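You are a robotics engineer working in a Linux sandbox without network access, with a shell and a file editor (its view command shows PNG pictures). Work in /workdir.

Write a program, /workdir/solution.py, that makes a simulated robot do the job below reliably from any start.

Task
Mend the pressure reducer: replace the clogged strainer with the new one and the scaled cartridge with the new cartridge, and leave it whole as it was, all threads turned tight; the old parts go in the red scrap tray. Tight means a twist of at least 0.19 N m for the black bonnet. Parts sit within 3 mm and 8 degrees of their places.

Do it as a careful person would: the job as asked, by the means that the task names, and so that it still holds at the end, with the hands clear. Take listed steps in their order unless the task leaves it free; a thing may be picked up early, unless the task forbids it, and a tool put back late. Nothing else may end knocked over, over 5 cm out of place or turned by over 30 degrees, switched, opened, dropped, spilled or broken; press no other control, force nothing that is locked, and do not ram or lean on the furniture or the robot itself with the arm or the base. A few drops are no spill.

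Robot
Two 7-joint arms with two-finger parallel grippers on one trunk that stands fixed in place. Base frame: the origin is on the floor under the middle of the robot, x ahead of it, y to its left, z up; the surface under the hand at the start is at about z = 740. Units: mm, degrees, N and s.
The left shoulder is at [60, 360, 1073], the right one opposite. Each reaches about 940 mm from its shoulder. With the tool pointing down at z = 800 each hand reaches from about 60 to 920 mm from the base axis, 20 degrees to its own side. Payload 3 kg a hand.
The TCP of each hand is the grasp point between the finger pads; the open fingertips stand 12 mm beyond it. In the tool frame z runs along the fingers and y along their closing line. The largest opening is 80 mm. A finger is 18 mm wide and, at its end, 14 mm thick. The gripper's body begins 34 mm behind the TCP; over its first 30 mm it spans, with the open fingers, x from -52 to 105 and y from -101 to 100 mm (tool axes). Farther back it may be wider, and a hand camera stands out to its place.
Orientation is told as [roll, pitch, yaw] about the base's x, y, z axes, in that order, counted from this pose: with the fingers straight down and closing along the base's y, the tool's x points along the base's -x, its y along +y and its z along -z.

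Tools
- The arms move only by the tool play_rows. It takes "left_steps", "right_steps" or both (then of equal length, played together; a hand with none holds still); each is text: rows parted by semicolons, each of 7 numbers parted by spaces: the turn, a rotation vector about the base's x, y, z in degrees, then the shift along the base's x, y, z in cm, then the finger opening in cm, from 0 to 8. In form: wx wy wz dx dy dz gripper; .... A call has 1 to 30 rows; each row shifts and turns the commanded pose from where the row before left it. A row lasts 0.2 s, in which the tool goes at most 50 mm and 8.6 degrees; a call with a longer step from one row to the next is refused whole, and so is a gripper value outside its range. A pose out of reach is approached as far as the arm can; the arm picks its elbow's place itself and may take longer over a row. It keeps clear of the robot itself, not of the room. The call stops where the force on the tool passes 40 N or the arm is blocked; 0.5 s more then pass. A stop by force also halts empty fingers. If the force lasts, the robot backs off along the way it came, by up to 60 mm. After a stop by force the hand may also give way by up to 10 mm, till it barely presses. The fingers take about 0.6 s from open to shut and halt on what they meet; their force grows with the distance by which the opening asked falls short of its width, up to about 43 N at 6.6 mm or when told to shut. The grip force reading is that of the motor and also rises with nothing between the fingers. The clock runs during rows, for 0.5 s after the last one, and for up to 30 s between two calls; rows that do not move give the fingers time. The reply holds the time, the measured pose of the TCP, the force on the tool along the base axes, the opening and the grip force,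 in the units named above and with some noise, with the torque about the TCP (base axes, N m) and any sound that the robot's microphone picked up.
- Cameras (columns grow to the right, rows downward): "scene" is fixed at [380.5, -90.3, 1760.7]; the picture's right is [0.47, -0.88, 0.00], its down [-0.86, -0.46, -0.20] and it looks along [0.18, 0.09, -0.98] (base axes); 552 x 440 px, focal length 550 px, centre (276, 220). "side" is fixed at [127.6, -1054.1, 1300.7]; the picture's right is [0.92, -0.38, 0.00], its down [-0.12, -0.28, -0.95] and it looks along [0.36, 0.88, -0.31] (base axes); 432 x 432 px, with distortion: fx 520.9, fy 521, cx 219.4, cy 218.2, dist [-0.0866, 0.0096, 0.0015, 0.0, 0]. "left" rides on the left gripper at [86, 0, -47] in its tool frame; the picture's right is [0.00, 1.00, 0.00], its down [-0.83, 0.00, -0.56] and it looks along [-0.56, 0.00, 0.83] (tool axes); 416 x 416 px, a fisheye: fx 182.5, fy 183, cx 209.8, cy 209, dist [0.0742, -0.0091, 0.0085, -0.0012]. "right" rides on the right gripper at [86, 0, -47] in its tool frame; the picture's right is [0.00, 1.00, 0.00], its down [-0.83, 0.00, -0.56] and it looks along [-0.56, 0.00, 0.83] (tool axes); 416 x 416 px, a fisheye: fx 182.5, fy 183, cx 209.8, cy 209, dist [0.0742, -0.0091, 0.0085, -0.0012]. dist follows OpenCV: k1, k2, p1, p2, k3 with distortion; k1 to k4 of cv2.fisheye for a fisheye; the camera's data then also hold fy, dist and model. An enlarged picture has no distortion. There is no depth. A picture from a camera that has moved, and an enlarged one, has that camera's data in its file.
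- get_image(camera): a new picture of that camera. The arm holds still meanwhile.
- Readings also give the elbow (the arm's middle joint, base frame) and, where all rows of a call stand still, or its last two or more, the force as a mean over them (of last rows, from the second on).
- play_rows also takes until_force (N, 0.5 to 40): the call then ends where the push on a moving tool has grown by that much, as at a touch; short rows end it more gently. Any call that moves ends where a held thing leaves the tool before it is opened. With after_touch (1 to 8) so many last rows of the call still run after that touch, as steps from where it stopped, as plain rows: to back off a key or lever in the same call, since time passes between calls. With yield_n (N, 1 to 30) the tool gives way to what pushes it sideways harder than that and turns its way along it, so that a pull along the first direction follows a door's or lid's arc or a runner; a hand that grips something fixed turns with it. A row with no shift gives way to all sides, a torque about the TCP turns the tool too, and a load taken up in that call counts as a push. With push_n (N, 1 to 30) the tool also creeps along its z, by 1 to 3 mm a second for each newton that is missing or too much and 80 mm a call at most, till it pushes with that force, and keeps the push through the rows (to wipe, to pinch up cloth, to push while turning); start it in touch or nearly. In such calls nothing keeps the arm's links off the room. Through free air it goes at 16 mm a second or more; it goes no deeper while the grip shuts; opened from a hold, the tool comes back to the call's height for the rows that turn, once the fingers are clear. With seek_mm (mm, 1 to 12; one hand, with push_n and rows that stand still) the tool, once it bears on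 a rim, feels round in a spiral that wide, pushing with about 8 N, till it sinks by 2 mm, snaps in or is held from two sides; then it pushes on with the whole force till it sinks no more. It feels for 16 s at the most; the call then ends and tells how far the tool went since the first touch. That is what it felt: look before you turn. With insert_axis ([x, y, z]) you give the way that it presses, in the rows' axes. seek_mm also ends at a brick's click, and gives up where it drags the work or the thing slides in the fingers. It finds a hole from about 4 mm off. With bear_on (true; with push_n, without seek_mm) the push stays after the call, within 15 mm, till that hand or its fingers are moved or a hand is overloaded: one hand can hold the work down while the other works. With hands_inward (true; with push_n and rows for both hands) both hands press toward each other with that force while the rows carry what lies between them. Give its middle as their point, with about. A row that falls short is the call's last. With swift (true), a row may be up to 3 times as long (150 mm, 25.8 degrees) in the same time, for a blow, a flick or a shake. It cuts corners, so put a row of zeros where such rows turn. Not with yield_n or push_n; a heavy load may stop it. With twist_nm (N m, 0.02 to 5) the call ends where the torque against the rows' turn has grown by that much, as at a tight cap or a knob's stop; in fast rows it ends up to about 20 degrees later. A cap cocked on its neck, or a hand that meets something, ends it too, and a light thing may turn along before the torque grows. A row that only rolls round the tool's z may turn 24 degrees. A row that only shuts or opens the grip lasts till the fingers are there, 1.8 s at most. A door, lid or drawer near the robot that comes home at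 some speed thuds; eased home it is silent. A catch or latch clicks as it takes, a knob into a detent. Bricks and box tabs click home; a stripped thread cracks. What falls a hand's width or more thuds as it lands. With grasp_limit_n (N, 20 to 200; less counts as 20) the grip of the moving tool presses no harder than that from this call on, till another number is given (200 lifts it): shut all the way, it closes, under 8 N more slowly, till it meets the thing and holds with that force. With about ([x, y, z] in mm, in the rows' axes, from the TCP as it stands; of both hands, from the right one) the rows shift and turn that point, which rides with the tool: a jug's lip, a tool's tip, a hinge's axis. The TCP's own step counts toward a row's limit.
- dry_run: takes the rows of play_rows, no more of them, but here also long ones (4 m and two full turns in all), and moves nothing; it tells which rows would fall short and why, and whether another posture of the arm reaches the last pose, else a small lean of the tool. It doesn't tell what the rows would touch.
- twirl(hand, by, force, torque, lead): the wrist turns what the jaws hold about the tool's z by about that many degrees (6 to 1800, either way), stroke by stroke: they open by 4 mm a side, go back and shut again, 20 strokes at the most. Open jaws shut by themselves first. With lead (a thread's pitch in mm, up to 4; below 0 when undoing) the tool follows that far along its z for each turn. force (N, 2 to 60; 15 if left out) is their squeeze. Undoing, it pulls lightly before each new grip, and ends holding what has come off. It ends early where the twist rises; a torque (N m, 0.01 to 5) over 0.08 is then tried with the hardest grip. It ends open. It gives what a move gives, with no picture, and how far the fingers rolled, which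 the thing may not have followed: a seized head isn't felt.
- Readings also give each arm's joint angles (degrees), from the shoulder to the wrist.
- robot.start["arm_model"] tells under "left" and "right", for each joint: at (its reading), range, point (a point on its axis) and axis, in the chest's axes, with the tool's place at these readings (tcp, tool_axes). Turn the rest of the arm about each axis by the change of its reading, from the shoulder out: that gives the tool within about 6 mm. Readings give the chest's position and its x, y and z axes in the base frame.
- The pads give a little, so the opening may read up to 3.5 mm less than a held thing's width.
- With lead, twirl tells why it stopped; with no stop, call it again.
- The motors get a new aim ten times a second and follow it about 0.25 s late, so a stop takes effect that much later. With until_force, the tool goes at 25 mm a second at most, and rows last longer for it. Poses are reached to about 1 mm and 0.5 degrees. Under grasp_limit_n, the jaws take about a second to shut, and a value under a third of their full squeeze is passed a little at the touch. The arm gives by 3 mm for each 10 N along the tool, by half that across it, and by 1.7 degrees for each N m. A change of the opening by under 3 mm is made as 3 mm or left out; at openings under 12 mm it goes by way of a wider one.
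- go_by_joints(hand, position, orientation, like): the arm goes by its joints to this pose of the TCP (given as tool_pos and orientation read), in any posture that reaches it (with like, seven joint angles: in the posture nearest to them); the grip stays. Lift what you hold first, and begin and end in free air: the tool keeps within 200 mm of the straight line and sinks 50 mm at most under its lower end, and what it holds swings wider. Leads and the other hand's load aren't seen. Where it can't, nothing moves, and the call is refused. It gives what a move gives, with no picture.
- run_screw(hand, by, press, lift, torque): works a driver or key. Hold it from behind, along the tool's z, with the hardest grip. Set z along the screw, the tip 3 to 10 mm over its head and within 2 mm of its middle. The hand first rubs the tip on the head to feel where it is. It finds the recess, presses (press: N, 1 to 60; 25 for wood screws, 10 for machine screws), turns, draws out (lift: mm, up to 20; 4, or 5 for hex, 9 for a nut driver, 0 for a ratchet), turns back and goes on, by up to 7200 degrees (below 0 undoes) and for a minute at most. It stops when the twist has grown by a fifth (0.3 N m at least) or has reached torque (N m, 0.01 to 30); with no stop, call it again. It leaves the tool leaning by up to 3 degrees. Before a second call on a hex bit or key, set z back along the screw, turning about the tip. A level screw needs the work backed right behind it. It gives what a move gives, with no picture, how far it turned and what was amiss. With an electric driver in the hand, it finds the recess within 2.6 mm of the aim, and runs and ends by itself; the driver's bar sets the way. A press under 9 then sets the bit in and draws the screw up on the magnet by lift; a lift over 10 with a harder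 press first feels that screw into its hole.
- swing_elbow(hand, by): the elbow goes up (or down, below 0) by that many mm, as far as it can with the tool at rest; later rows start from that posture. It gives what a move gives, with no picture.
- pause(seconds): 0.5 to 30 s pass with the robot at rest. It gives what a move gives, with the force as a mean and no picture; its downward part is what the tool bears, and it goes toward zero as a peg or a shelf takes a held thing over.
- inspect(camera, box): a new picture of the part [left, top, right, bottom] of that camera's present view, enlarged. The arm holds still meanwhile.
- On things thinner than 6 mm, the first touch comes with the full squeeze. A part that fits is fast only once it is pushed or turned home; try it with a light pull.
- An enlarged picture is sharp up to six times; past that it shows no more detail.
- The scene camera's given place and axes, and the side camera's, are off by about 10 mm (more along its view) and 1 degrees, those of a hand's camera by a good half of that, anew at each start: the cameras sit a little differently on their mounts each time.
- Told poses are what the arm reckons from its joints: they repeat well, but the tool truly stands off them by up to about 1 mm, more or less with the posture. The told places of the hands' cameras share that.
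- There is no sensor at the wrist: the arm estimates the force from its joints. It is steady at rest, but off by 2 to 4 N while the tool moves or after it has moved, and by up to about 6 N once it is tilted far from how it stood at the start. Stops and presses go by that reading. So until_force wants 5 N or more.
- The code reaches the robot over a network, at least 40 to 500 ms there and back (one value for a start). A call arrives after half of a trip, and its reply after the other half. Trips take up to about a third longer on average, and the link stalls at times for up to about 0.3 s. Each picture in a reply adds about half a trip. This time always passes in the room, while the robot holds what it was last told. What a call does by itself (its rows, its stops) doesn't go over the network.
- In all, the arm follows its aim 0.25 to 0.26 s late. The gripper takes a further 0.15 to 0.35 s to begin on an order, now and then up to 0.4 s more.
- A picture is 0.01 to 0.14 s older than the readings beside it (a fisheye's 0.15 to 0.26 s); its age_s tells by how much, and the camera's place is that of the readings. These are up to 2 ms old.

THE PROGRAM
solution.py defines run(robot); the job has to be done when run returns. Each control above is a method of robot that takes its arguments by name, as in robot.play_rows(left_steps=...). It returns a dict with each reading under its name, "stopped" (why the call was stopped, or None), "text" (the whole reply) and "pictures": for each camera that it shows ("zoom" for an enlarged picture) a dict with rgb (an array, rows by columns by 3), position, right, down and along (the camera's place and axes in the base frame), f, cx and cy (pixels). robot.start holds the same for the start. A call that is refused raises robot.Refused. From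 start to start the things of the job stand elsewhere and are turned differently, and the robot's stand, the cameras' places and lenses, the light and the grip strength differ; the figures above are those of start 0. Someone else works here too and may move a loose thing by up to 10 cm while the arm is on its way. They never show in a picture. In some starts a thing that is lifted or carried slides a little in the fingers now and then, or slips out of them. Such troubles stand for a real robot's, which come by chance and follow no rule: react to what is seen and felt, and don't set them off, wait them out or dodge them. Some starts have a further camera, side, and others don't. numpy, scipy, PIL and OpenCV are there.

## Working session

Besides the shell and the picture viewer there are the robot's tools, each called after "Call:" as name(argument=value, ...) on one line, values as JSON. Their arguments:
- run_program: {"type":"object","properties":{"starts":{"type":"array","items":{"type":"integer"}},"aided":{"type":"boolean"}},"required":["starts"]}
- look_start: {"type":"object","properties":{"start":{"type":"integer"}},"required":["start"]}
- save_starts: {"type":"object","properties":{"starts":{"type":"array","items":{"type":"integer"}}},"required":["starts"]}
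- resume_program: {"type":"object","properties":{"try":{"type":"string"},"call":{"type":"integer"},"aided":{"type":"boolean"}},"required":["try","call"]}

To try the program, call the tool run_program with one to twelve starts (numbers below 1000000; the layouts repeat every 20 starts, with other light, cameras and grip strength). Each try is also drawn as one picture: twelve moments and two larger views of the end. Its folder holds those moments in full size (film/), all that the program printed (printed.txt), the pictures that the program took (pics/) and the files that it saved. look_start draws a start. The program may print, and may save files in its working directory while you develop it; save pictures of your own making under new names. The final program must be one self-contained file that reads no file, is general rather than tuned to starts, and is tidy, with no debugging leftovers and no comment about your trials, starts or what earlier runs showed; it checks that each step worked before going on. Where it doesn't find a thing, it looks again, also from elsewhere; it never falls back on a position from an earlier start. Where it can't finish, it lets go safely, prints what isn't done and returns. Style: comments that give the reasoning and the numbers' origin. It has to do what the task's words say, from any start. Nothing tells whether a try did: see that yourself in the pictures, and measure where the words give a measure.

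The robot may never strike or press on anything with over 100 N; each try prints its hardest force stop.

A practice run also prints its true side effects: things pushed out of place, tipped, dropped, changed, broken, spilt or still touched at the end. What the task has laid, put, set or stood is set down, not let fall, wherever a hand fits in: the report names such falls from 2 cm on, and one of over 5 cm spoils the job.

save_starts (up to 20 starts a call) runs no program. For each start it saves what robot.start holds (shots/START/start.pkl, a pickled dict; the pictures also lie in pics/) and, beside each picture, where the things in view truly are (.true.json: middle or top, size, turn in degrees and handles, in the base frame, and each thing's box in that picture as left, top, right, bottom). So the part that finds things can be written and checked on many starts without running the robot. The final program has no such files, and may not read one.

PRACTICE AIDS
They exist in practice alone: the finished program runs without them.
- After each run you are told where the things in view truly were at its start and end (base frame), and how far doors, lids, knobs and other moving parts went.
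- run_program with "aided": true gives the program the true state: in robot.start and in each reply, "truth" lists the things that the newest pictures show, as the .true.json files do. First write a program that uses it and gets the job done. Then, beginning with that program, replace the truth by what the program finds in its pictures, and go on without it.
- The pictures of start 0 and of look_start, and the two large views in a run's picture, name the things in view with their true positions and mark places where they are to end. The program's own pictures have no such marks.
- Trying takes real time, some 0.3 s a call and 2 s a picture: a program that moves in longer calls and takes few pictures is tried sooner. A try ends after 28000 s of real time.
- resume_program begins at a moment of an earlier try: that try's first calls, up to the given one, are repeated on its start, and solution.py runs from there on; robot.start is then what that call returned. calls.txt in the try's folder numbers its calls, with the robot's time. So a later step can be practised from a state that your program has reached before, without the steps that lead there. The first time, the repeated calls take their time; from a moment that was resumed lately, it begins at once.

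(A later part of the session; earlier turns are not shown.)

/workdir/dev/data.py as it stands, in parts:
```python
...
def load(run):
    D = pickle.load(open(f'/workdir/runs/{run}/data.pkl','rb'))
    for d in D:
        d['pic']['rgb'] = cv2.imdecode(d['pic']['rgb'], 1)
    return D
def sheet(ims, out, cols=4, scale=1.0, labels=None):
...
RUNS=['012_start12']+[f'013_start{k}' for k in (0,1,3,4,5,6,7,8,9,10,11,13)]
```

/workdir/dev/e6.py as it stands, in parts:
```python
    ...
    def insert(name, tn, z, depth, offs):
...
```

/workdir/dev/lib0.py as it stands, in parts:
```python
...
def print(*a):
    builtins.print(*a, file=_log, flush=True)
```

```bash
cd /workdir; cat dev/a1.py
```

```text
import math, pickle, builtins
import numpy as np, cv2
from scipy.spatial.transform import Rotation
_log = open('log.txt', 'w')
def log(*a): builtins.print(*a, file=_log, flush=True)
DOWN = np.diag([-1.0, 1.0, -1.0])
TABLE = 740.0
def attitude(yaw, pitch=0.0):
    return Rotation.from_euler('xyz', [0, pitch, yaw], degrees=True).as_matrix() @ DOWN
class Dropped(Exception): pass
class Arm:
    def __init__(s, robot, side):
        s.robot, s.side = robot, side
        s.read(robot.start); s.aim = s.pos.copy(); s.yaw = robot.start[side+'_orientation'][2]; s.aim_rot = s.rot.copy(); s.opening = 80
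    def read(s, r):
        k = s.side + '_'
        s.pos = np.array(r[k+'tool_pos']); s.rpy = r[k+'orientation']
        s.rot = Rotation.from_euler('xyz', s.rpy, degrees=True).as_matrix() @ DOWN
        s.gap = r[k+'finger_gap']; s.force = np.array(r[k+'wrist_force']); s.torque = np.array(r[k+'torque']); s.last = r
    def play(s, rows, **o):
        tot = np.round(np.cumsum([[*w, *(np.array(d)/10)] for w, d in rows], 0), 2)
        q = np.diff(tot, axis=0, prepend=np.zeros((1, 6))); rows = [(v[:3], v[3:]*10) for v in q]
        text = '; '.join(' '.join('%.2f' % v for v in (*w, *(np.array(d)/10), s.opening/10)) for w, d in rows)
        r = s.robot.play_rows(**{s.side+'_steps': text}, **o)
        s.read(r)
        extra = r['text'].split('chest axes')[1].split('\n')[1:]
        if extra and 'changed by as much' not in extra[0]: log('   >>', r['time'], s.pos, s.gap, extra)
        if r['stopped'] or 'push_n' in o:
            s.aim, s.aim_rot = s.pos.copy(), s.rot.copy()
            s.yaw += (s.rpy[2] - s.yaw + 180) % 360 - 180
        else:
            for w, d in rows:
                s.aim = s.aim + d; s.yaw += w[2]; s.aim_rot = Rotation.from_rotvec(w, degrees=True).as_matrix() @ s.aim_rot
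        return r['stopped']
    def go(s, pos=None, yaw=None, step=35, turn=8, settle=0, **o):
        pos = s.aim if pos is None else np.array(pos, float)
        yaw = s.yaw if yaw is None else yaw
        n = max(1, math.ceil(np.linalg.norm(pos-s.aim)/step), math.ceil(abs(yaw-s.yaw)/turn))
        w = np.array([0, 0, (yaw-s.yaw)/n]); d = (pos-s.aim)/n
        fix = Rotation.from_matrix(attitude(s.yaw) @ s.aim_rot.T).as_rotvec(degrees=True); fix[2] = 0
        rows = [(w, d)]*n + [(np.zeros(3), np.zeros(3))]*settle
        if np.linalg.norm(fix) > 0.05: rows = [(fix, np.zeros(3))] + rows
        for i in range(0, len(rows), 30):
            st = s.play(rows[i:i+30], **o)
            if st: return st
    def to_z(s, z, **o): return s.go([*s.aim[:2], z], **o)
    def grip(s, opening, **o):
        s.opening = opening
        return s.play([(np.zeros(3), np.zeros(3))], **o)
    def show(s, tag): log(tag, 't', s.last['time'], s.pos, s.rpy, 'F', s.force, 'T', s.torque, 'gap', s.gap, s.last[s.side+'_gripper_force'])
def project(c, P):
    P = np.asarray(P, float) - c['position']
    x, y, z = P @ c['right'], P @ c['down'], P @ c['along']
    r = np.hypot(x, y); t = np.arctan2(r, z); k = c['dist']
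    td = t*(1+k[0]*t**2+k[1]*t**4+k[2]*t**6+k[3]*t**8)
    return np.stack([c['f']*x/np.maximum(r,1e-9)*td+c['cx'], c['fy']*y/np.maximum(r,1e-9)*td+c['cy']], -1)
NAMES = dict(bonnet='black bonnet', spring='red valve spring', ring='yellow slip ring', oldc='scaled cartridge', olds='clogged strainer', news='new strainer', newc='new cartridge')
# radius, height, grip height, seat height, width
P = dict(bonnet=(24.5,102,73,66,36), spring=(12.5,55,26,92,24), ring=(18.5,8,13,89,37), oldc=(18.5,59,56,49,14), olds=(18.5,39,44,44,37), news=(18.5,39,44,44,37), newc=(18.5,59,56,49,14))
YAWS = np.arange(-45, 181, 15.)
def gaps(xy, z, yaws, obst, leaf):
    """xy (n,2) -> clearance (n, yaws)"""
    xy = np.atleast_2d(xy); a = np.radians(np.atleast_1d(yaws)); c, s = np.cos(a), np.sin(a)
    out = np.full((len(xy), len(a)), 200.)
    for x, y, r, top in obst:
        dx, dy = x-xy[:, :1], y-xy[:, 1:2]
        u, v = -(dx*c+dy*s), -dx*s+dy*c
        if top > z+34-6: out = np.minimum(out, np.hypot(np.maximum(np.maximum(u-105, -52-u), 0), np.maximum(abs(v)-101, 0))-r)
        if top > z-12-6: out = np.minimum(out, np.hypot(np.maximum(abs(u)-12, 0), np.maximum(abs(v)-45, 0))-r)
    p, n = leaf
    for u in (-52, 105):
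        for v in (-101, 101):
            cx, cy = xy[:, :1]-u*c-v*s, xy[:, 1:2]-u*s+v*c
            out = np.minimum(out, (p[0]-cx)*n[0]+(p[1]-cy)*n[1]+0.45*(z+34-TABLE))
    return out
class Job:
    def __init__(s, robot):
        s.robot = robot; s.arm = Arm(robot, 'right'); s.truth = {}; s.data = []
        s.note(robot.start); s.cam = robot.start['pictures']['right']
    def note(s, r):
        for t in r.get('truth', []):
            n = t['name']; o = s.truth.get(n)
            if o and 'centre' in t and n in ('new strainer','new cartridge','red scrap tray','black bonnet','red valve spring','yellow slip ring','pressure reducer leaflet') and n != getattr(s, 'held', None) and np.linalg.norm(np.array(o['centre'])-t['centre']) > 6:
                log('   MOVED', n, o['centre'], t['centre'], t['tilt'], 'arm', s.arm.pos)
            s.truth[n] = t
    def keep(s, tag, p, r):
        p = dict(p); p['rgb'] = cv2.imencode('.png', p['rgb'])[1]
        s.data.append(dict(tag=tag, pic=p, pos=s.arm.pos.copy(), rot=s.arm.rot.copy(), gap=s.arm.gap, truth=dict(s.truth)))
    def wide(s, tag):
        r = s.robot.get_image(camera='right'); s.note(r); s.keep(tag, r['pictures']['right'], r)
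    def zoom(s, tag, pt, rad):
        a = s.arm
        c = dict(s.cam); c['position'] = a.pos + a.rot @ [86, 0, -47]; c['right'] = a.rot @ [0,1,0]; c['down'] = a.rot @ [-.827,0,-.562]; c['along'] = a.rot @ [-.562,0,.827]
        u, v = project(c, pt); half = 190*math.atan(rad/np.linalg.norm(np.array(pt)-c['position']))
        r = s.robot.inspect(camera='right', box=[int(max(0,u-half)), int(max(0,v-half)), int(min(416,u+half)), int(min(416,v+half))]); s.note(r); s.keep(tag, r['pictures']['zoom'], r)
    def foot(s, n):
        t = s.truth[NAMES[n]]; return np.array([*t['centre'][:2], t['foot_top_z'][0]])
    def obst(s, skip=None):
        V = s.V; o = [(V[0], V[1], 23, 816)] + [(V[0], V[1]+d, 18, 790) for d in (-80,-55,-30,30,55,80)]
        for n in P:
            if n != skip and NAMES[n] in s.truth:
                f = s.foot(n); o.append((f[0], f[1], P[n][0], f[2]+P[n][1]))
        return o
    def travel(s, xy, z, yaw, held=None):
        a = s.arm; o = s.obst(held)
        path = np.linspace([*a.aim[:2], a.yaw], [*xy, yaw], 30)
        h = max(z, a.aim[2])
        if held:
            for x, y, r, top in o + [(*s.truth['scrap']['top'][:2], 70, 768)]:
                if np.min(np.hypot(path[:,0]-x, path[:,1]-y)) < r + P[held][0] + 10: h = max(h, top + P[held][2] + 10)
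        while h < 1100 and min(gaps(p[:2], h, p[2], o, s.leaf)[0,0] for p in path) < 10: h += 10
        for st in (lambda: a.to_z(h), lambda: a.go([*xy, h], yaw), lambda: a.to_z(z, settle=1)):
            r = st()
            if r: raise Dropped(r)
    def best_yaw(s, xy, z, skip):
        g = gaps(xy, z, YAWS, s.obst(skip), s.leaf)[0]
        k = np.argmax(np.minimum(g, 25) - 0.03*abs(YAWS-s.arm.yaw) - 0.02*abs(YAWS))
        log('  yaw', YAWS[k], 'clear', round(g[k],1))
        return YAWS[k]
    def spot(s, n):
        V = s.V
        gx, gy = np.meshgrid(np.arange(-105, 200, 10.), np.arange(-150, 200, 10.)); c = np.stack([gx.ravel(), gy.ravel()], 1) + V
        o = s.obst(n) + [(V[0], V[1], 23, 887 if n == 'bonnet' else 848)]
        tray = s.truth['scrap']['top']
        free = np.minimum((s.leaf[0]-c) @ s.leaf[1] - 20, np.hypot(*(c-tray[:2]).T)-70)
        free = np.minimum(free, np.hypot(np.maximum(abs(c[:,0]-V[0])-32, 0), np.maximum(abs(c[:,1]-V[1])-95, 0)))
        for x, y, r, top in o: free = np.minimum(free, np.hypot(c[:,0]-x, c[:,1]-y)-r)
        score = np.minimum(np.minimum(free-P[n][0], gaps(c, TABLE+P[n][2], YAWS, o, s.leaf).max(1)), 25)
        later = [(s.foot(m)[:2], TABLE+P[m][2], m) for m in ('news', 'newc', 'bonnet', 'spring') if m != n and NAMES[m] in s.truth and s.foot(m)[2] < 750] + [(np.array(tray[:2]), 788, None)]
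        best = None
        for k in np.argsort(-(score - 0.03*np.hypot(*(c-V).T)))[:400]:
            v = min([score[k]] + [gaps(p, z, YAWS, [q for q in s.obst(m) if q[3] <= 850 or m in ('bonnet',)] + [(*c[k], P[n][0], TABLE+P[n][1])], s.leaf).max() for p, z, m in later])
            v2 = v - 0.03*np.hypot(*(c[k]-V))
            if best is None or v2 > best[0]: best = (v2, v, c[k])
        log('spot', n, best[2], best[2]-V, round(best[1],1))
        return best[2]
    def look(s, tag, n, foot=None):
        f = s.foot(n) if foot is None else foot
        s.zoom(tag, f+[0,0,P[n][1]/2], max(P[n][1]/2, P[n][0])+16)
    def inhand(s, tag, n):
        a = s.arm
        s.zoom(tag, a.pos+[0,0,-P[n][2]/2-3], P[n][2]/2+26)
        t = s.truth[NAMES[n]]
        log('   inhand', tag, (s.foot(n)+[0,0,P[n][2]]-a.pos).round(1), 'tilt', t['tilt'], 'gap', a.gap)
    def approach(s, n):
        a = s.arm
        for k in range(4):
            f = s.foot(n); z = f[2]+P[n][2]
            yaw = 0 if np.hypot(*(f[:2]-s.V)) < 10 else s.best_yaw(f[:2], z, n)
            a.opening = P[n][4]+20
            s.travel(f[:2], max(z+45, f[2]+P[n][1]+25), yaw)
            s.wide('wide before '+n); s.look('before '+n, n, f)
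            if np.linalg.norm(s.foot(n)-f) < 3: break
        st = a.to_z(z, step=12)
        s.look('at '+n, n, f)
    def take(s, n):
        a = s.arm
        s.approach(n)
        a.grip(0, grasp_limit_n=200); a.show('grip '+n); s.held = NAMES[n]
        s.inhand('gripped '+n, n)
    def lift(s, n, clear):
        a = s.arm
        st = a.to_z(a.aim[2]+clear+6, step=10)
        if st: raise Dropped(st)
        s.inhand('lifted '+n, n)
    def put(s, n, foot, depth, yaw):
        a = s.arm; z = foot[2]+P[n][2]
        s.travel(foot[:2], z+depth+14, yaw, n)
        s.wide('wide over '+n); s.inhand('over '+n, n)
        off = s.foot(n)+[0,0,P[n][2]]-a.pos
        if np.linalg.norm(off) < 1.6: off *= 0
        a.go([*(foot[:2]-off[:2]), z+depth+4-off[2]], step=5)
        st = a.to_z(z-3-off[2], step=1.5 if depth < 40 else 3, until_force=6); a.show('down '+n)
        if st and 'changed by' not in st: raise Dropped(st)
        if a.pos[2]+off[2] > z+2 and n != 'bonnet':
            a.play([(np.zeros(3), np.zeros(3))]*5, push_n=5, seek_mm=2.5); a.show('seek '+n)
        s.inhand('down '+n, n)
    def release(s, n):
        a = s.arm
        a.grip(P[n][4]+16); f = s.foot(n); s.held = None
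        a.to_z(max(a.aim[2]+45, f[2]+P[n][1]+25), step=20, settle=1)
        s.look('after '+n, n); t = s.truth[NAMES[n]]; log('   placed', n, t['centre'], t['tilt'])
    def run(s):
        a = s.arm
        Arm(s.robot, 'left').go([400, 480, 1150], 0)
        a.go([560, -20, 1080], 0, settle=1); s.wide('survey0')
        r = s.robot.get_image(camera='scene'); s.note(r); s.keep('scene', r['pictures']['scene'], r)
        s.V = V = s.foot('bonnet')[:2]
        a.go([V[0]+86, V[1], 1040], 0, settle=1); s.wide('survey1'); s.zoom('survey1z', [V[0]+60, V[1], 740], 220)
        t = s.truth['pressure reducer leaflet']; an = math.radians(t['yaw']+90); nrm = np.array([math.cos(an), math.sin(an)])
        s.leaf = (np.array(t['centre'][:2]) - 96.5*nrm, nrm)
        for yaw, dx, z in ((0, 60, 1000), (180, 0, 940), (90, 0, 940), (0, 0, 940), (-60, 0, 940)):
            a.go([V[0]+dx, V[1], z], yaw, settle=1); s.look('calib', 'bonnet')
        a.opening = 55; a.go([*V, 879], -50, step=15); s.look('calib', 'bonnet'); s.held = NAMES['bonnet']
        for i in range(6):
            a.grip(0, grasp_limit_n=200); a.go(a.aim+[0,0,7/6], 175, turn=15)
            if i in (0, 5): a.show('undo'); s.inhand('undo', 'bonnet')
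            if i < 5:
                a.grip(48); a.play([(np.array([0,0,-22.5]), np.zeros(3))]*10)
        s.lift('bonnet', 76)
        for n, clear in (('bonnet', 0), ('spring', 16), ('ring', 19)):
            if n != 'bonnet': s.take(n); s.lift(n, clear)
            p = s.spot(n); s.put(n, np.array([*p, TABLE]), 0, s.best_yaw(p, TABLE+P[n][2], n)); s.release(n)
        for n, clear, side in (('oldc', 34, 1), ('olds', 32, -1)):
            s.take(n); s.lift(n, clear)
            for k in range(3):
                t = s.truth['scrap']; an = math.radians(t['yaw']+90); p = np.array(t['top'][:2]) + side*26*np.array([math.cos(an), math.sin(an)])
                yaw = (t['yaw']+90+45) % 180 - 45
                yaws = [y for y in (yaw, yaw+180) if y <= 185]
                g = gaps(p, 744+P[n][2], yaws, s.obst(n), s.leaf)[0]; yaw = yaws[int(np.argmax(np.minimum(g, 20)))]; log('  tray yaw', yaw, g)
                s.travel(p, 744+P[n][2]+45, yaw, n); s.wide('tray')
                if s.truth['scrap']['top'] == t['top']: break
            s.put(n, np.array([*p, 744]), 0, yaw); s.release(n)
        s.travel(V, 870, 0); s.zoom('body', [*V, 805], 40)
        for n, depth in (('news', 32), ('newc', 34), ('ring', 19), ('spring', 16), ('bonnet', 74)):
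            s.take(n); s.lift(n, 10)
            s.put(n, np.array([*V, TABLE+P[n][3]+(7 if n == 'bonnet' else 0)]), depth, 130 if n == 'bonnet' else 0)
            if n != 'bonnet': s.release(n)
        for i in range(9):
            a.go([*V, a.aim[2]], 130)
            t0 = a.torque[2]
            st = a.play([(np.array([0,0,-12]), np.array([0,0,-1/15]))]*15, twist_nm=0.3, grasp_limit_n=28); a.show('screw'); log('   lag', round(a.rpy[2]-a.yaw, 2))
            if i >= 5: s.inhand('screw', 'bonnet'); log('   yaw', s.truth['black bonnet']['yaw'])
            if st:
                a.grip(48); a.show('open'); a.go(yaw=60, turn=20); a.show('back'); a.grip(0); a.show('shut')
                for k in range(10):
                    a.go(yaw=a.yaw-6, turn=3); a.show('  tight'); log('   lag', round(a.rpy[2]-a.yaw, 2))
                    if k % 2: s.wide('tight'); log('   yaw', s.truth['black bonnet']['yaw'])
                break
            a.grip(48); a.play([(np.array([0,0,22.5]), np.zeros(3))]*8); a.grip(0)
        s.release('bonnet'); log(s.truth['black bonnet'])
def run(robot):
    j = Job(robot)
    try:
        j.run()
    except Dropped as e:
        log('DROPPED', j.held, e, j.arm.pos)
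        robot.pause(seconds=2)
        j.arm.opening = 80
        j.wide('dropped0'); j.arm.to_z(1000); j.wide('dropped1'); r = robot.get_image(camera='scene'); j.note(r)
        for n in list(NAMES.values())+['brass spring plate']: log('    ', j.truth.get(n))
    finally:
        pickle.dump(j.data, open('data.pkl', 'wb'))
```

```bash
cd /workdir; cat dev/data.py dev/t1.py dev/models.py; cat dev/lib0.py
```

```text
import pickle, cv2, numpy as np, glob
def load(run):
    D = pickle.load(open(f'/workdir/runs/{run}/data.pkl','rb'))
    for d in D:
        d['pic']['rgb'] = cv2.imdecode(d['pic']['rgb'], 1)
    return D
def sheet(ims, out, cols=4, scale=1.0, labels=None):
    ims=[cv2.resize(i,None,fx=scale,fy=scale,interpolation=cv2.INTER_AREA if scale<1 else cv2.INTER_CUBIC) for i in ims]
    H=max(i.shape[0] for i in ims); W=max(i.shape[1] for i in ims)
    rows=(len(ims)+cols-1)//cols
    M=np.zeros((H*rows,W*cols,3),np.uint8)
    for k,i in enumerate(ims):
        if i.ndim==2: i=np.dstack([i]*3)
        i=np.ascontiguousarray(i)
        if labels: cv2.putText(i,str(labels[k]),(3,12),cv2.FONT_HERSHEY_SIMPLEX,0.4,(255,255,0),1,cv2.LINE_AA)
        M[(k//cols)*H:(k//cols)*H+i.shape[0],(k%cols)*W:(k%cols)*W+i.shape[1]]=i
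    cv2.imwrite(out,M[:,:,::-1])
RUNS=['012_start12']+[f'013_start{k}' for k in (0,1,3,4,5,6,7,8,9,10,11,13)]
import sys,time,pickle; sys.path.insert(0,'src')
from data import *
from p1 import *
from models import subject, NAMES
N2=dict(bonnet='bonnet',spring='spring',ring='slip ring',oldc='old cartridge',olds='old strainer',news='new strainer',newc='new cartridge')
mounts={k:v[:6] for k,v in pickle.load(open('mounts.pkl','rb')).items()}
def matof(im):
    hsv=cv2.cvtColor(im,cv2.COLOR_RGB2HSV); g=(hsv[...,0]>40)&(hsv[...,0]<85)&(hsv[...,1]>40)&(hsv[...,2]>30)
    return np.median(im[g],0)
def tb(d,n):
    T=d['truth'][NAMES[n]]; return Body(PARTS[N2[n]].solid,[*T['centre'][:2],T['foot_top_z'][0]])
def draw(view, body, others=[], scale=1, col=(0,255,255), im=None):
    if im is None: im=cv2.resize((255*(view.rgb/255.)**0.7).astype(np.uint8),None,fx=scale,fy=scale,interpolation=cv2.INTER_CUBIC)
    for u,v in view.outline(body,others,1.5)[0]: cv2.circle(im,(int((u+.5)*scale),int((v+.5)*scale)),0,col,-1)
    return im
if __name__=='__main__':
  rng=np.random.default_rng(1); res=[]; bad=[]; lab=[]; t0=time.time()
  for r in RUNS:
    D=load(r); V=np.array(D[4]['truth']['black bonnet']['centre'][:2]); mat=matof(D[0]['pic']['rgb'])
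    for d in D:
        n,f=subject(d,V)
        if n is None or d['tag'].split()[0] in('at','screw','undo','gripped'): continue
        v=View(d['pic'],mounts[r],Hand(d['pos'],d['rot'],d['gap']),mat)
        valve=Body(VALVE,[*V,764]); t=valve if n=='body' else tb(d,n)
        o=[tb(d,m) for m in NAMES if m!=n and NAMES[m] in d['truth'] and np.hypot(*(tb(d,m).foot[:2]-V))<5]+([valve] if n!='body' else [])
        held=d['tag'].split()[0] in('lifted','over','down')
        span=d['rot']@np.diag([7,2.5,8.]) if held else np.diag([8,8,5.])
        g=t.nudged(np.r_[span@(unit(rng.normal(size=3))*rng.uniform(0,.75)),rng.normal(size=2)*.7])
        b,sc=fit(v,g,o,span,2)
        e=(b.centre-t.centre)@d['rot']; ef=(b.foot-t.foot)@d['rot']; res.append((n+(' held' if held else ''),sc,v.likeness(b,o) or 0,*e,b.tilt,*ef))
        if sc<.45 or np.linalg.norm(e)>2.2 or b.tilt>3: bad.append(draw(v,b,o)); lab.append('%s %s %.2f %s %.0f'%(r[4:],d['tag'],sc,e.round(1),b.tilt))
  print('time per fit',(time.time()-t0)/len(res), len(bad))
  for tag in sorted({r[0] for r in res}):
    a=np.array([r[1:] for r in res if r[0]==tag]); print('%-12s'%tag,len(a),'sc',a[:,0].mean().round(2),a[:,0].min().round(2),'like',a[:,1].mean().round(2),a[:,1].min().round(2),'mean',a[:,2:5].mean(0).round(2),'sd',a[:,2:5].std(0).round(2),'tilt',a[:,5].mean().round(1),a[:,5].max().round(1),'foot',a[:,6:].mean(0).round(2),a[:,6:].std(0).round(2))
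  if bad: sheet(bad[:20],'/tmp/a.png',5,.9,lab)
from vis import *
def strainer(flange, mesh):
    return [(0,0,mesh),(14.2,1.1,mesh),(14.2,30,flange),(19,30.3,flange),(19,38.6,flange),(13.3,39,flange),(12.1,37.8,None),(12.1,30,None),(0,30,None)]
def cartridge(body, metal):
    return [(0,0,body),(11.6,1.5,body),(11.6,34,'black'),(19,34.5,'black'),(19,39.5,'black'),(13.9,40,metal),(14,42,metal),(13,43,metal),(7.6,43,metal),(7.6,57.5,metal),(6.1,59,metal),(0,59,None)]
OUT = dict(
 ring=[(14.5,.7,'yellow'),(19,.4,'yellow'),(19,7.6,'yellow'),(15.3,8,'yellow'),(14.5,7.2,'yellow'),(14.5,.7,None)],
 news=strainer('white','mesh'), olds=strainer('brown','brown'), newc=cartridge('blue','brass'), oldc=cartridge('scale','patina'),
 spring=[(0,0,'red'),(12,3,'red'),(12,40,'brass'),(12.4,40.3,'brass'),(12.5,43,'brass'),(11.5,44,'brass'),(7,44,'brass'),(7,54,'brass'),(6,55,'brass'),(0,55,None)],
 bonnet=[(0,0,'black'),(24.4,.2,'black'),(24.7,32.8,'black'),(21.8,36,'black'),(18.1,36,'black'),(18.1,85,'black'),(16.1,87,'black'),(6.8,87,'brass'),(6.7,92,'brass'),(4,92.4,'brass'),(3.9,101.6,'brass'),(0,102,None)],
 body=[(0,0,'brass'),(22.8,0,'brass'),(23,38,'brass'),(21,40,'brass'),(19.5,40,'brass'),(19.5,51,'brass'),(18.5,52,'brass'),(16.2,52,'brass'),(15,50.7,None),(15,36,None),(0,36,None)],
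)
KIND={k:k for k in OUT}
NAMES = dict(bonnet='black bonnet', spring='red valve spring', ring='yellow slip ring', oldc='scaled cartridge', olds='clogged strainer', news='new strainer', newc='new cartridge')
def subject(d, V):
    t=d['tag']
    if t=='body': return 'body', np.array([*V,764.])
    n='bonnet' if t in('calib','undo','screw') else t.split()[-1]
    if t.startswith('wide') or n not in NAMES: return None, None
    T=d['truth'][NAMES[n]]
    return n, np.array([*T['centre'][:2],T['foot_top_z'][0]])
def draw(view, body, others=[], scale=2, col=(0,255,255), im=None):
    if im is None: im=cv2.resize((255*(view.rgb/255.)**0.7).astype(np.uint8),None,fx=scale,fy=scale,interpolation=cv2.INTER_CUBIC)
    W,n,I=view.outline(body,others)
    for u,v in view.project(W): cv2.circle(im,(int((u+.5)*scale),int((v+.5)*scale)),1,col,-1)
    return im
import numpy as np, json, math
from PIL import Image
from scipy.spatial.transform import Rotation as Rot
R0 = np.diag([-1.0, 1.0, -1.0])
def rpy2R(o):
    return Rot.from_euler('xyz', o, degrees=True).as_matrix() @ R0
class B:
    def __init__(s, robot):
        s.r = robot; s.last = robot.start; s.grip = {h: s.last[h+'_finger_gap'] for h in ('left','right')}
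        s.truth = {}
        s.note(s.last)
        s.cp = {h: s.pos(h) for h in ('left','right')}; s.cR = {h: s.R(h) for h in ('left','right')}
    def note(s, r):
        if 'left_tool_pos' in r or 'right_tool_pos' in r:
            s.last = {**s.last, **r}
        for t in r.get('truth', []) or []:
            s.truth[t['name']] = t
        return r
    def pos(s, h): return np.array(s.last[h+'_tool_pos'], float)
    def R(s, h): return rpy2R(s.last[h+'_orientation'])
    def show(s, h, tag=''):
        L = s.last
        print(tag, 't', L['time'], L[h+'_tool_pos'], L[h+'_orientation'], 'F', L[h+'_wrist_force'], 'T', L[h+'_torque'], 'gap', L[h+'_finger_gap'], L[h+'_gripper_force'], 'J', L[h+'_joint angles'], 'stop', L['stopped'])
    def rows(s, h, rows, **kw):
        txt = '; '.join(' '.join('%.4f' % v for v in r) for r in rows)
        r = s.note(s.r.play_rows(**{h+'_steps': txt}, **kw))
        for q in rows:
            s.cp[h] = s.cp[h] + 10*np.array(q[3:6]); s.cR[h] = Rot.from_rotvec(q[:3], degrees=True).as_matrix() @ s.cR[h]
        extra = r['text'].split('chest axes')[1].split('\n')[1:]
        if extra: print('   >>', extra)
        if r['stopped'] or 'push_n' in kw or 'yield_n' in kw: s.sync(h)
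        return r
    def sync(s, h):
        s.cp[h] = s.pos(h); s.cR[h] = s.R(h)
    def turn(s, h, by, dz=0, astep=20, grip=None, **kw):
        if grip is not None: s.grip[h] = grip
        n = math.ceil(abs(by)/astep)
        return s.rows(h, [[0,0,by/n,0,0,dz/10/n,min(8,s.grip[h]/10)]]*n, **kw)
    def move(s, h, p=None, o=None, grip=None, step=40, astep=8, **kw):
        if grip is not None: s.grip[h] = grip
        d = np.zeros(3) if p is None else np.array(p, float) - s.cp[h]
        w = np.zeros(3) if o is None else Rot.from_matrix(rpy2R(o) @ s.cR[h].T).as_rotvec(degrees=True)
        n = max(1, math.ceil(np.linalg.norm(d)/step), math.ceil(np.linalg.norm(w)/astep))
        row = list(w/n) + list(d/n/10) + [min(8, s.grip[h]/10)]
        while n > 0:
            r = s.rows(h, [row]*min(n, 30), **kw); n -= 30
            if r['stopped']: break
        return r
    def img(s, cam, name=None):
        r = s.note(s.r.get_image(camera=cam))
        if name: Image.fromarray(r['pictures'][cam]['rgb']).save(name+'.png')
        return r['pictures'][cam]
    def zoom(s, cam, box, name=None):
        r = s.note(s.r.inspect(camera=cam, box=[int(v) for v in box]))
        if name: Image.fromarray(r['pictures']['zoom']['rgb']).save(name+'.png')
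        return r['pictures']['zoom']
def project(c, P):
    P = np.asarray(P, float) - c['position']
    x, y, z = P @ c['right'], P @ c['down'], P @ c['along']
    fy = c.get('fy', c['f'])
    if c.get('model') == 'fisheye':
        r = np.hypot(x, y); t = np.arctan2(r, z); k = c['dist']
        td = t*(1+k[0]*t**2+k[1]*t**4+k[2]*t**6+k[3]*t**8)
        a, b = x/np.maximum(r,1e-9)*td, y/np.maximum(r,1e-9)*td
    else:
        a, b = x/z, y/z
        if c.get('model') == 'radial':
            k1,k2,p1,p2,k3 = c['dist']; r2 = a*a+b*b; q = 1+k1*r2+k2*r2**2+k3*r2**3
            a, b = a*q+2*p1*a*b+p2*(r2+2*a*a), b*q+p1*(r2+2*b*b)+2*p2*a*b
    return np.stack([c['f']*a+c['cx'], fy*b+c['cy']], -1)
def zoom_at(b, cam, cdata, P, half, name=None):
    u, v = project(cdata, P)
    return b.zoom(cam, [u-half, v-half, u+half, v+half], name)
import builtins
_log = open('log.txt', 'w')
def print(*a):
    builtins.print(*a, file=_log, flush=True)
```

View /workdir/start0/pics/000_scene.png

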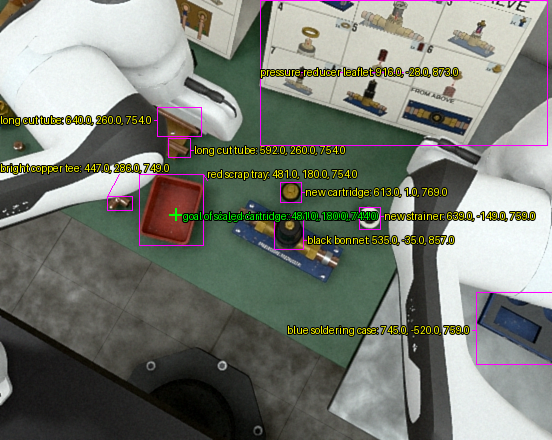

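```bash
cd /workdir/dev; export OMP_NUM_THREADS=1 OPENBLAS_NUM_THREADS=1; python -c "
from data import *
ims=[];lab=[]
for r in RUNS[:12]:
    D=load(r)
    d=[d for d in D if d['tag']=='survey1'][0]
    ims.append(d['pic']['rgb']); lab.append(r)
sheet(ims,'/tmp/a.png',4,1.0,lab)
"; cat ../runs/013_start0/log.txt | head -60
```

```text
undo t 37.1 [534.9 -34.7 880.3] [0.0, 0.1, 174.9] F [-1.8 -0.8 -0.5] T [ 0.03 -0.32  0.02] gap 36.0 42.7
   inhand undo [ 0.1 -0.3 -0.3] tilt 0 gap 36.0
undo t 89.1 [534.5 -35.  885.8] [-0.1, 0.1, 174.9] F [-0.2 -0.9 -1.8] T [ 0.15 -0.09 -0.01] gap 35.6 43.4
   inhand undo [0.5 0.  0.2] tilt 0 gap 35.6
   inhand lifted bonnet [-0.2  0.7  0.4] tilt 0 gap 35.6
spot bonnet [450.   5.] [-85.  40.] 7.5
  yaw -30.0 clear 23.1
   inhand over bonnet [-0.2  0.2 -0.2] tilt 0 gap 35.6
down bonnet t 106.8 [449.8   5.3 812.7] [0.1, 0.0, -30.2] F [ 0.7 -0.3  0.2] T [ 0.02 -0.05  0.07] gap 35.6 43.4
   inhand down bonnet [-0.8 -0.3  0.3] tilt 0 gap 35.6
   placed bonnet [449.0, 5.0, 791.0] 0
grip spring t 121.0 [535.3 -35.4 858. ] [0.0, 0.2, 0.1] F [-0.5 -1.3 -1. ] T [ 0.2  -0.12  0.  ] gap 23.4 43.2
   inhand gripped spring [-0.3 -0.6  0. ] tilt 0 gap 23.4
   inhand lifted spring [ 0.3 -0.1  0.6] tilt 0 gap 23.4
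spot spring [610. -95.] [ 75. -60.] 7.5
  yaw 120.0 clear 11.1
   >> 129.3 [610.3 -95.7 884. ] 0.0 ['heard: thud', 'stopped in row 15 (right hand): the held thing left the tool; the commanded pose is now the measured one']
DROPPED red valve spring stopped in row 15 (right hand): the held thing left the tool; the commanded pose is now the measured one [610.3 -95.7 884. ]
     {'name': 'black bonnet', 'centre': [449.0, 5.0, 791.0], 'size': [49.0, 49.0, 102.0], 'yaw': -26.0, 'tilt': 0, 'foot_top_z': [740.0, 842.0]}
     {'name': 'red valve spring', 'centre': [535.0, -35.0, 852.0], 'size': [24.0, 24.0, 40.0], 'yaw': -84.0, 'tilt': 0, 'foot_top_z': [832.0, 872.0]}
     {'name': 'yellow slip ring', 'centre': [535.0, -35.0, 833.0], 'size': [37.0, 37.0, 8.0], 'yaw': -87.0, 'tilt': 0, 'foot_top_z': [829.0, 837.0]}
     {'name': 'scaled cartridge', 'centre': [535.0, -35.0, 818.0], 'size': [37.0, 37.0, 59.0], 'yaw': -87.0, 'tilt': 0, 'foot_top_z': [789.0, 848.0]}
     {'name': 'clogged strainer', 'centre': [535.0, -36.0, 803.0], 'size': [37.0, 37.0, 39.0], 'yaw': -88.0, 'tilt': 0, 'foot_top_z': [784.0, 823.0]}
     {'name': 'new strainer', 'centre': [639.0, -149.0, 759.0], 'size': [37.0, 37.0, 39.0], 'yaw': -178.0, 'tilt': 0, 'foot_top_z': [740.0, 779.0]}
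     {'name': 'new cartridge', 'centre': [613.0, 1.0, 769.0], 'size': [37.0, 37.0, 59.0], 'yaw': 73.0, 'tilt': 0, 'foot_top_z': [740.0, 799.0]}
     {'name': 'brass spring plate', 'centre': [427.0, -308.0, 751.0], 'size': [25.0, 25.0, 22.0], 'yaw': -17.0, 'tilt': 117, 'foot_top_z': [733.0, 769.0]}
```

View /tmp/a.png

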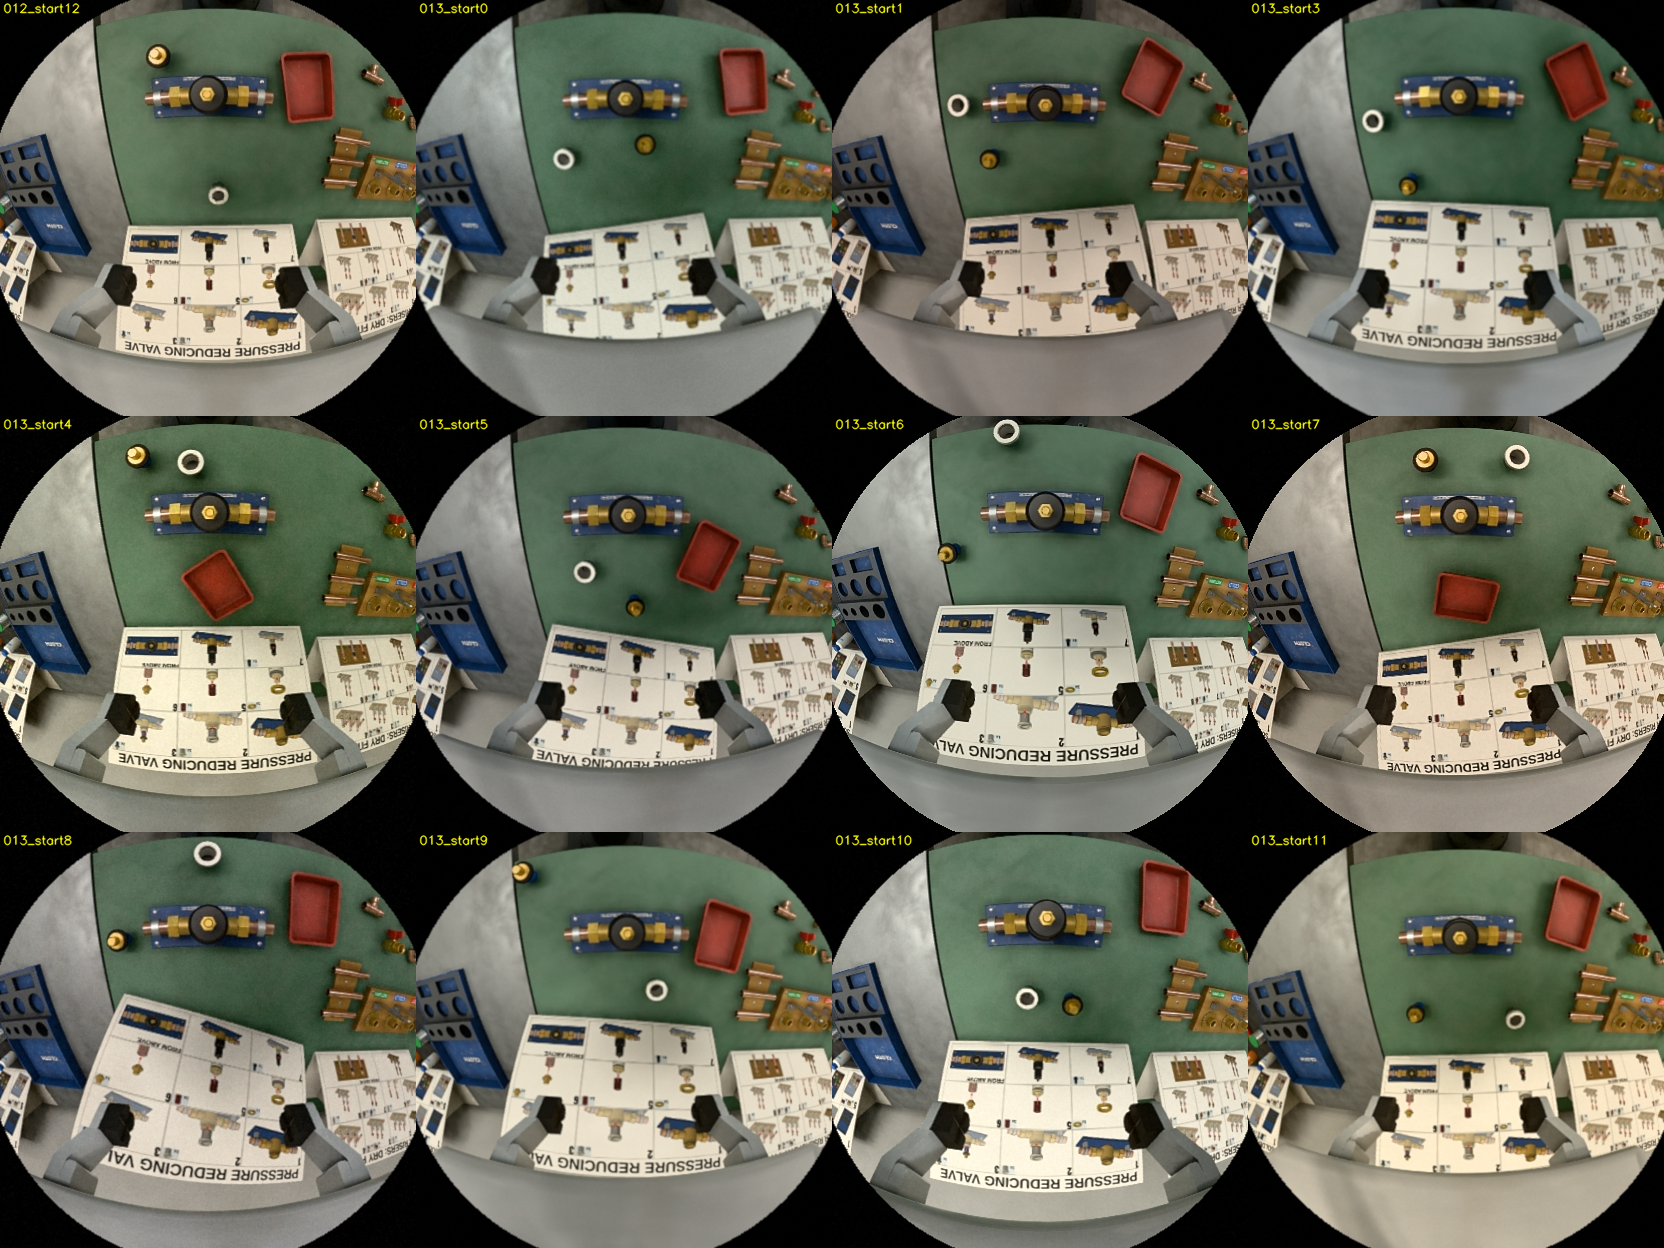

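```bash
cd /workdir; ls runs | head -40; ls runs/001*/ runs/002*/ runs/001*/pics 2>/dev/null | head -40; for r in runs/013_start*; do if grep -q DROPPED $r/log.txt; then echo == $r; grep -B6 -A1 DROPPED $r/log.txt | cut -c1-200; fi; done
```

```text
002_start2
003_start2
004_start2
005_start2
006_start2
007_start2
008_start2
009_start2
010_start2
010_start23
011_start2
012_start12
012_start3
013_start0
013_start1
013_start10
013_start11
013_start13
013_start3
013_start4
013_start5
013_start6
013_start7
013_start8
013_start9
014_start2
runs/002_start2/:
a.png
b.png
c.png
calls.txt
d.png
e.png
f.png
film
film.png
g.png
h.png
i.png
j.png
k.png
pics
printed.txt
solution.py
== runs/013_start0
grip spring t 121.0 [535.3 -35.4 858. ] [0.0, 0.2, 0.1] F [-0.5 -1.3 -1. ] T [ 0.2  -0.12  0.  ] gap 23.4 43.2
   inhand gripped spring [-0.3 -0.6  0. ] tilt 0 gap 23.4
   inhand lifted spring [ 0.3 -0.1  0.6] tilt 0 gap 23.4
spot spring [610. -95.] [ 75. -60.] 7.5
  yaw 120.0 clear 11.1
   >> 129.3 [610.3 -95.7 884. ] 0.0 ['heard: thud', 'stopped in row 15 (right hand): the held thing left the tool; the commanded pose is now the measured one']
DROPPED red valve spring stopped in row 15 (right hand): the held thing left the tool; the commanded pose is now the measured one [610.3 -95.7 884. ]
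     {'name': 'black bonnet', 'centre': [449.0, 5.0, 791.0], 'size': [49.0, 49.0, 102.0], 'yaw': -26.0, 'tilt': 0, 'foot_top_z': [740.0, 842.0]}
== runs/013_start10
   placed newc [535.0, 15.0, 818.0] 0
  yaw 165.0 clear 20.8
grip ring t 315.8 [619.4 -95.2 752.8] [0.2, 0.2, 164.9] F [-1.1 -0.1  0.1] T [0.09 0.09 0.1 ] gap 36.3 24.5
   inhand gripped ring [ 1.6 -0.8  0.2] tilt 0 gap 36.3
   inhand lifted ring [ 0.7 -0.4  0.3] tilt 0 gap 36.3
   >> 321.8 [593.  -60.5 875.5] 1.2 ['heard: thud', 'stopped in row 7 (right hand): the held thing left the tool; the commanded pose is now the measured one']
DROPPED yellow slip ring stopped in row 7 (right hand): the held thing left the tool; the commanded pose is now the measured one [593.  -60.5 875.5]
     {'name': 'black bonnet', 'centre': [449.0, 55.0, 791.0], 'size': [49.0, 49.0, 102.0], 'yaw': -26.0, 'tilt': 0, 'foot_top_z': [740.0, 842.0]}
== runs/013_start3
   placed olds [465.0, 158.0, 763.0] 0
  yaw 75.0 clear 25.4
grip news t 187.4 [ 567.7 -181.8  783.9] [0.3, -0.1, 74.9] F [-1.9 -0.6  1.3] T [-0.03 -0.25  0.07] gap 37.0 39.2
   inhand gripped news [0.3 0.8 0.1] tilt 0 gap 37.0
   inhand lifted news [-0.2  1.   0.2] tilt 0 gap 37.0
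   >> 190.7 [ 559.7 -144.4  874.1] 27.0 ['stopped in row 3 (right hand): the held thing left the tool; the commanded pose is now the measured one']
DROPPED new strainer stopped in row 3 (right hand): the held thing left the tool; the commanded pose is now the measured one [ 559.7 -144.4  874.1]
     {'name': 'black bonnet', 'centre': [440.0, -75.0, 791.0], 'size': [49.0, 49.0, 102.0], 'yaw': 52.0, 'tilt': 0, 'foot_top_z': [740.0, 842.0]}
== runs/013_start4
undo t 29.8 [534.2  15.3 880.5] [0.0, 0.2, 175.1] F [-4.1 -0.8  1.7] T [ 0.32 -0.07  0.08] gap 36.1 32.7
   inhand undo [ 0.8 -0.3 -0.5] tilt 0 gap 36.1
undo t 74.4 [534.4  14.9 886.1] [0.1, 0.1, 175.1] F [ 0.   1.  -0.9] T [ 0.13  0.01 -0.04] gap 35.6 33.1
   inhand undo [0.6 0.1 0.9] tilt 0 gap 35.6
   >> 76.7 [535.   14.7 965.2] 25.7 ['stopped in row 9 (right hand): the held thing left the tool; the commanded pose is now the measured one']
DROPPED black bonnet stopped in row 9 (right hand): the held thing left the tool; the commanded pose is now the measured one [535.   14.7 965.2]
     {'name': 'black bonnet', 'centre': [535.0, 15.0, 864.0], 'size': [49.0, 49.0, 102.0], 'yaw': 176.0, 'tilt': 0, 'foot_top_z': [813.0, 915.0]}
```

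```bash
cd /workdir; python -c "
import cv2,glob
fs=sorted(glob.glob('runs/002_start2/?.png'))
ims=[cv2.imread(f) for f in fs]
print([(f,i.shape) for f,i in zip(fs,ims)])
import sys; sys.path.insert(0,'dev')
from data import sheet
sheet([i[:,:,::-1] for i in ims],'/tmp/a.png',4,0.9,[f[-5:] for f in fs])
"
```

```text
[('runs/002_start2/a.png', (440, 552, 3)), ('runs/002_start2/b.png', (440, 552, 3)), ('runs/002_start2/c.png', (440, 552, 3)), ('runs/002_start2/d.png', (440, 552, 3)), ('runs/002_start2/e.png', (440, 552, 3)), ('runs/002_start2/f.png', (440, 552, 3)), ('runs/002_start2/g.png', (440, 552, 3)), ('runs/002_start2/h.png', (440, 552, 3)), ('runs/002_start2/i.png', (440, 552, 3)), ('runs/002_start2/j.png', (432, 432, 3)), ('runs/002_start2/k.png', (432, 432, 3))]
```

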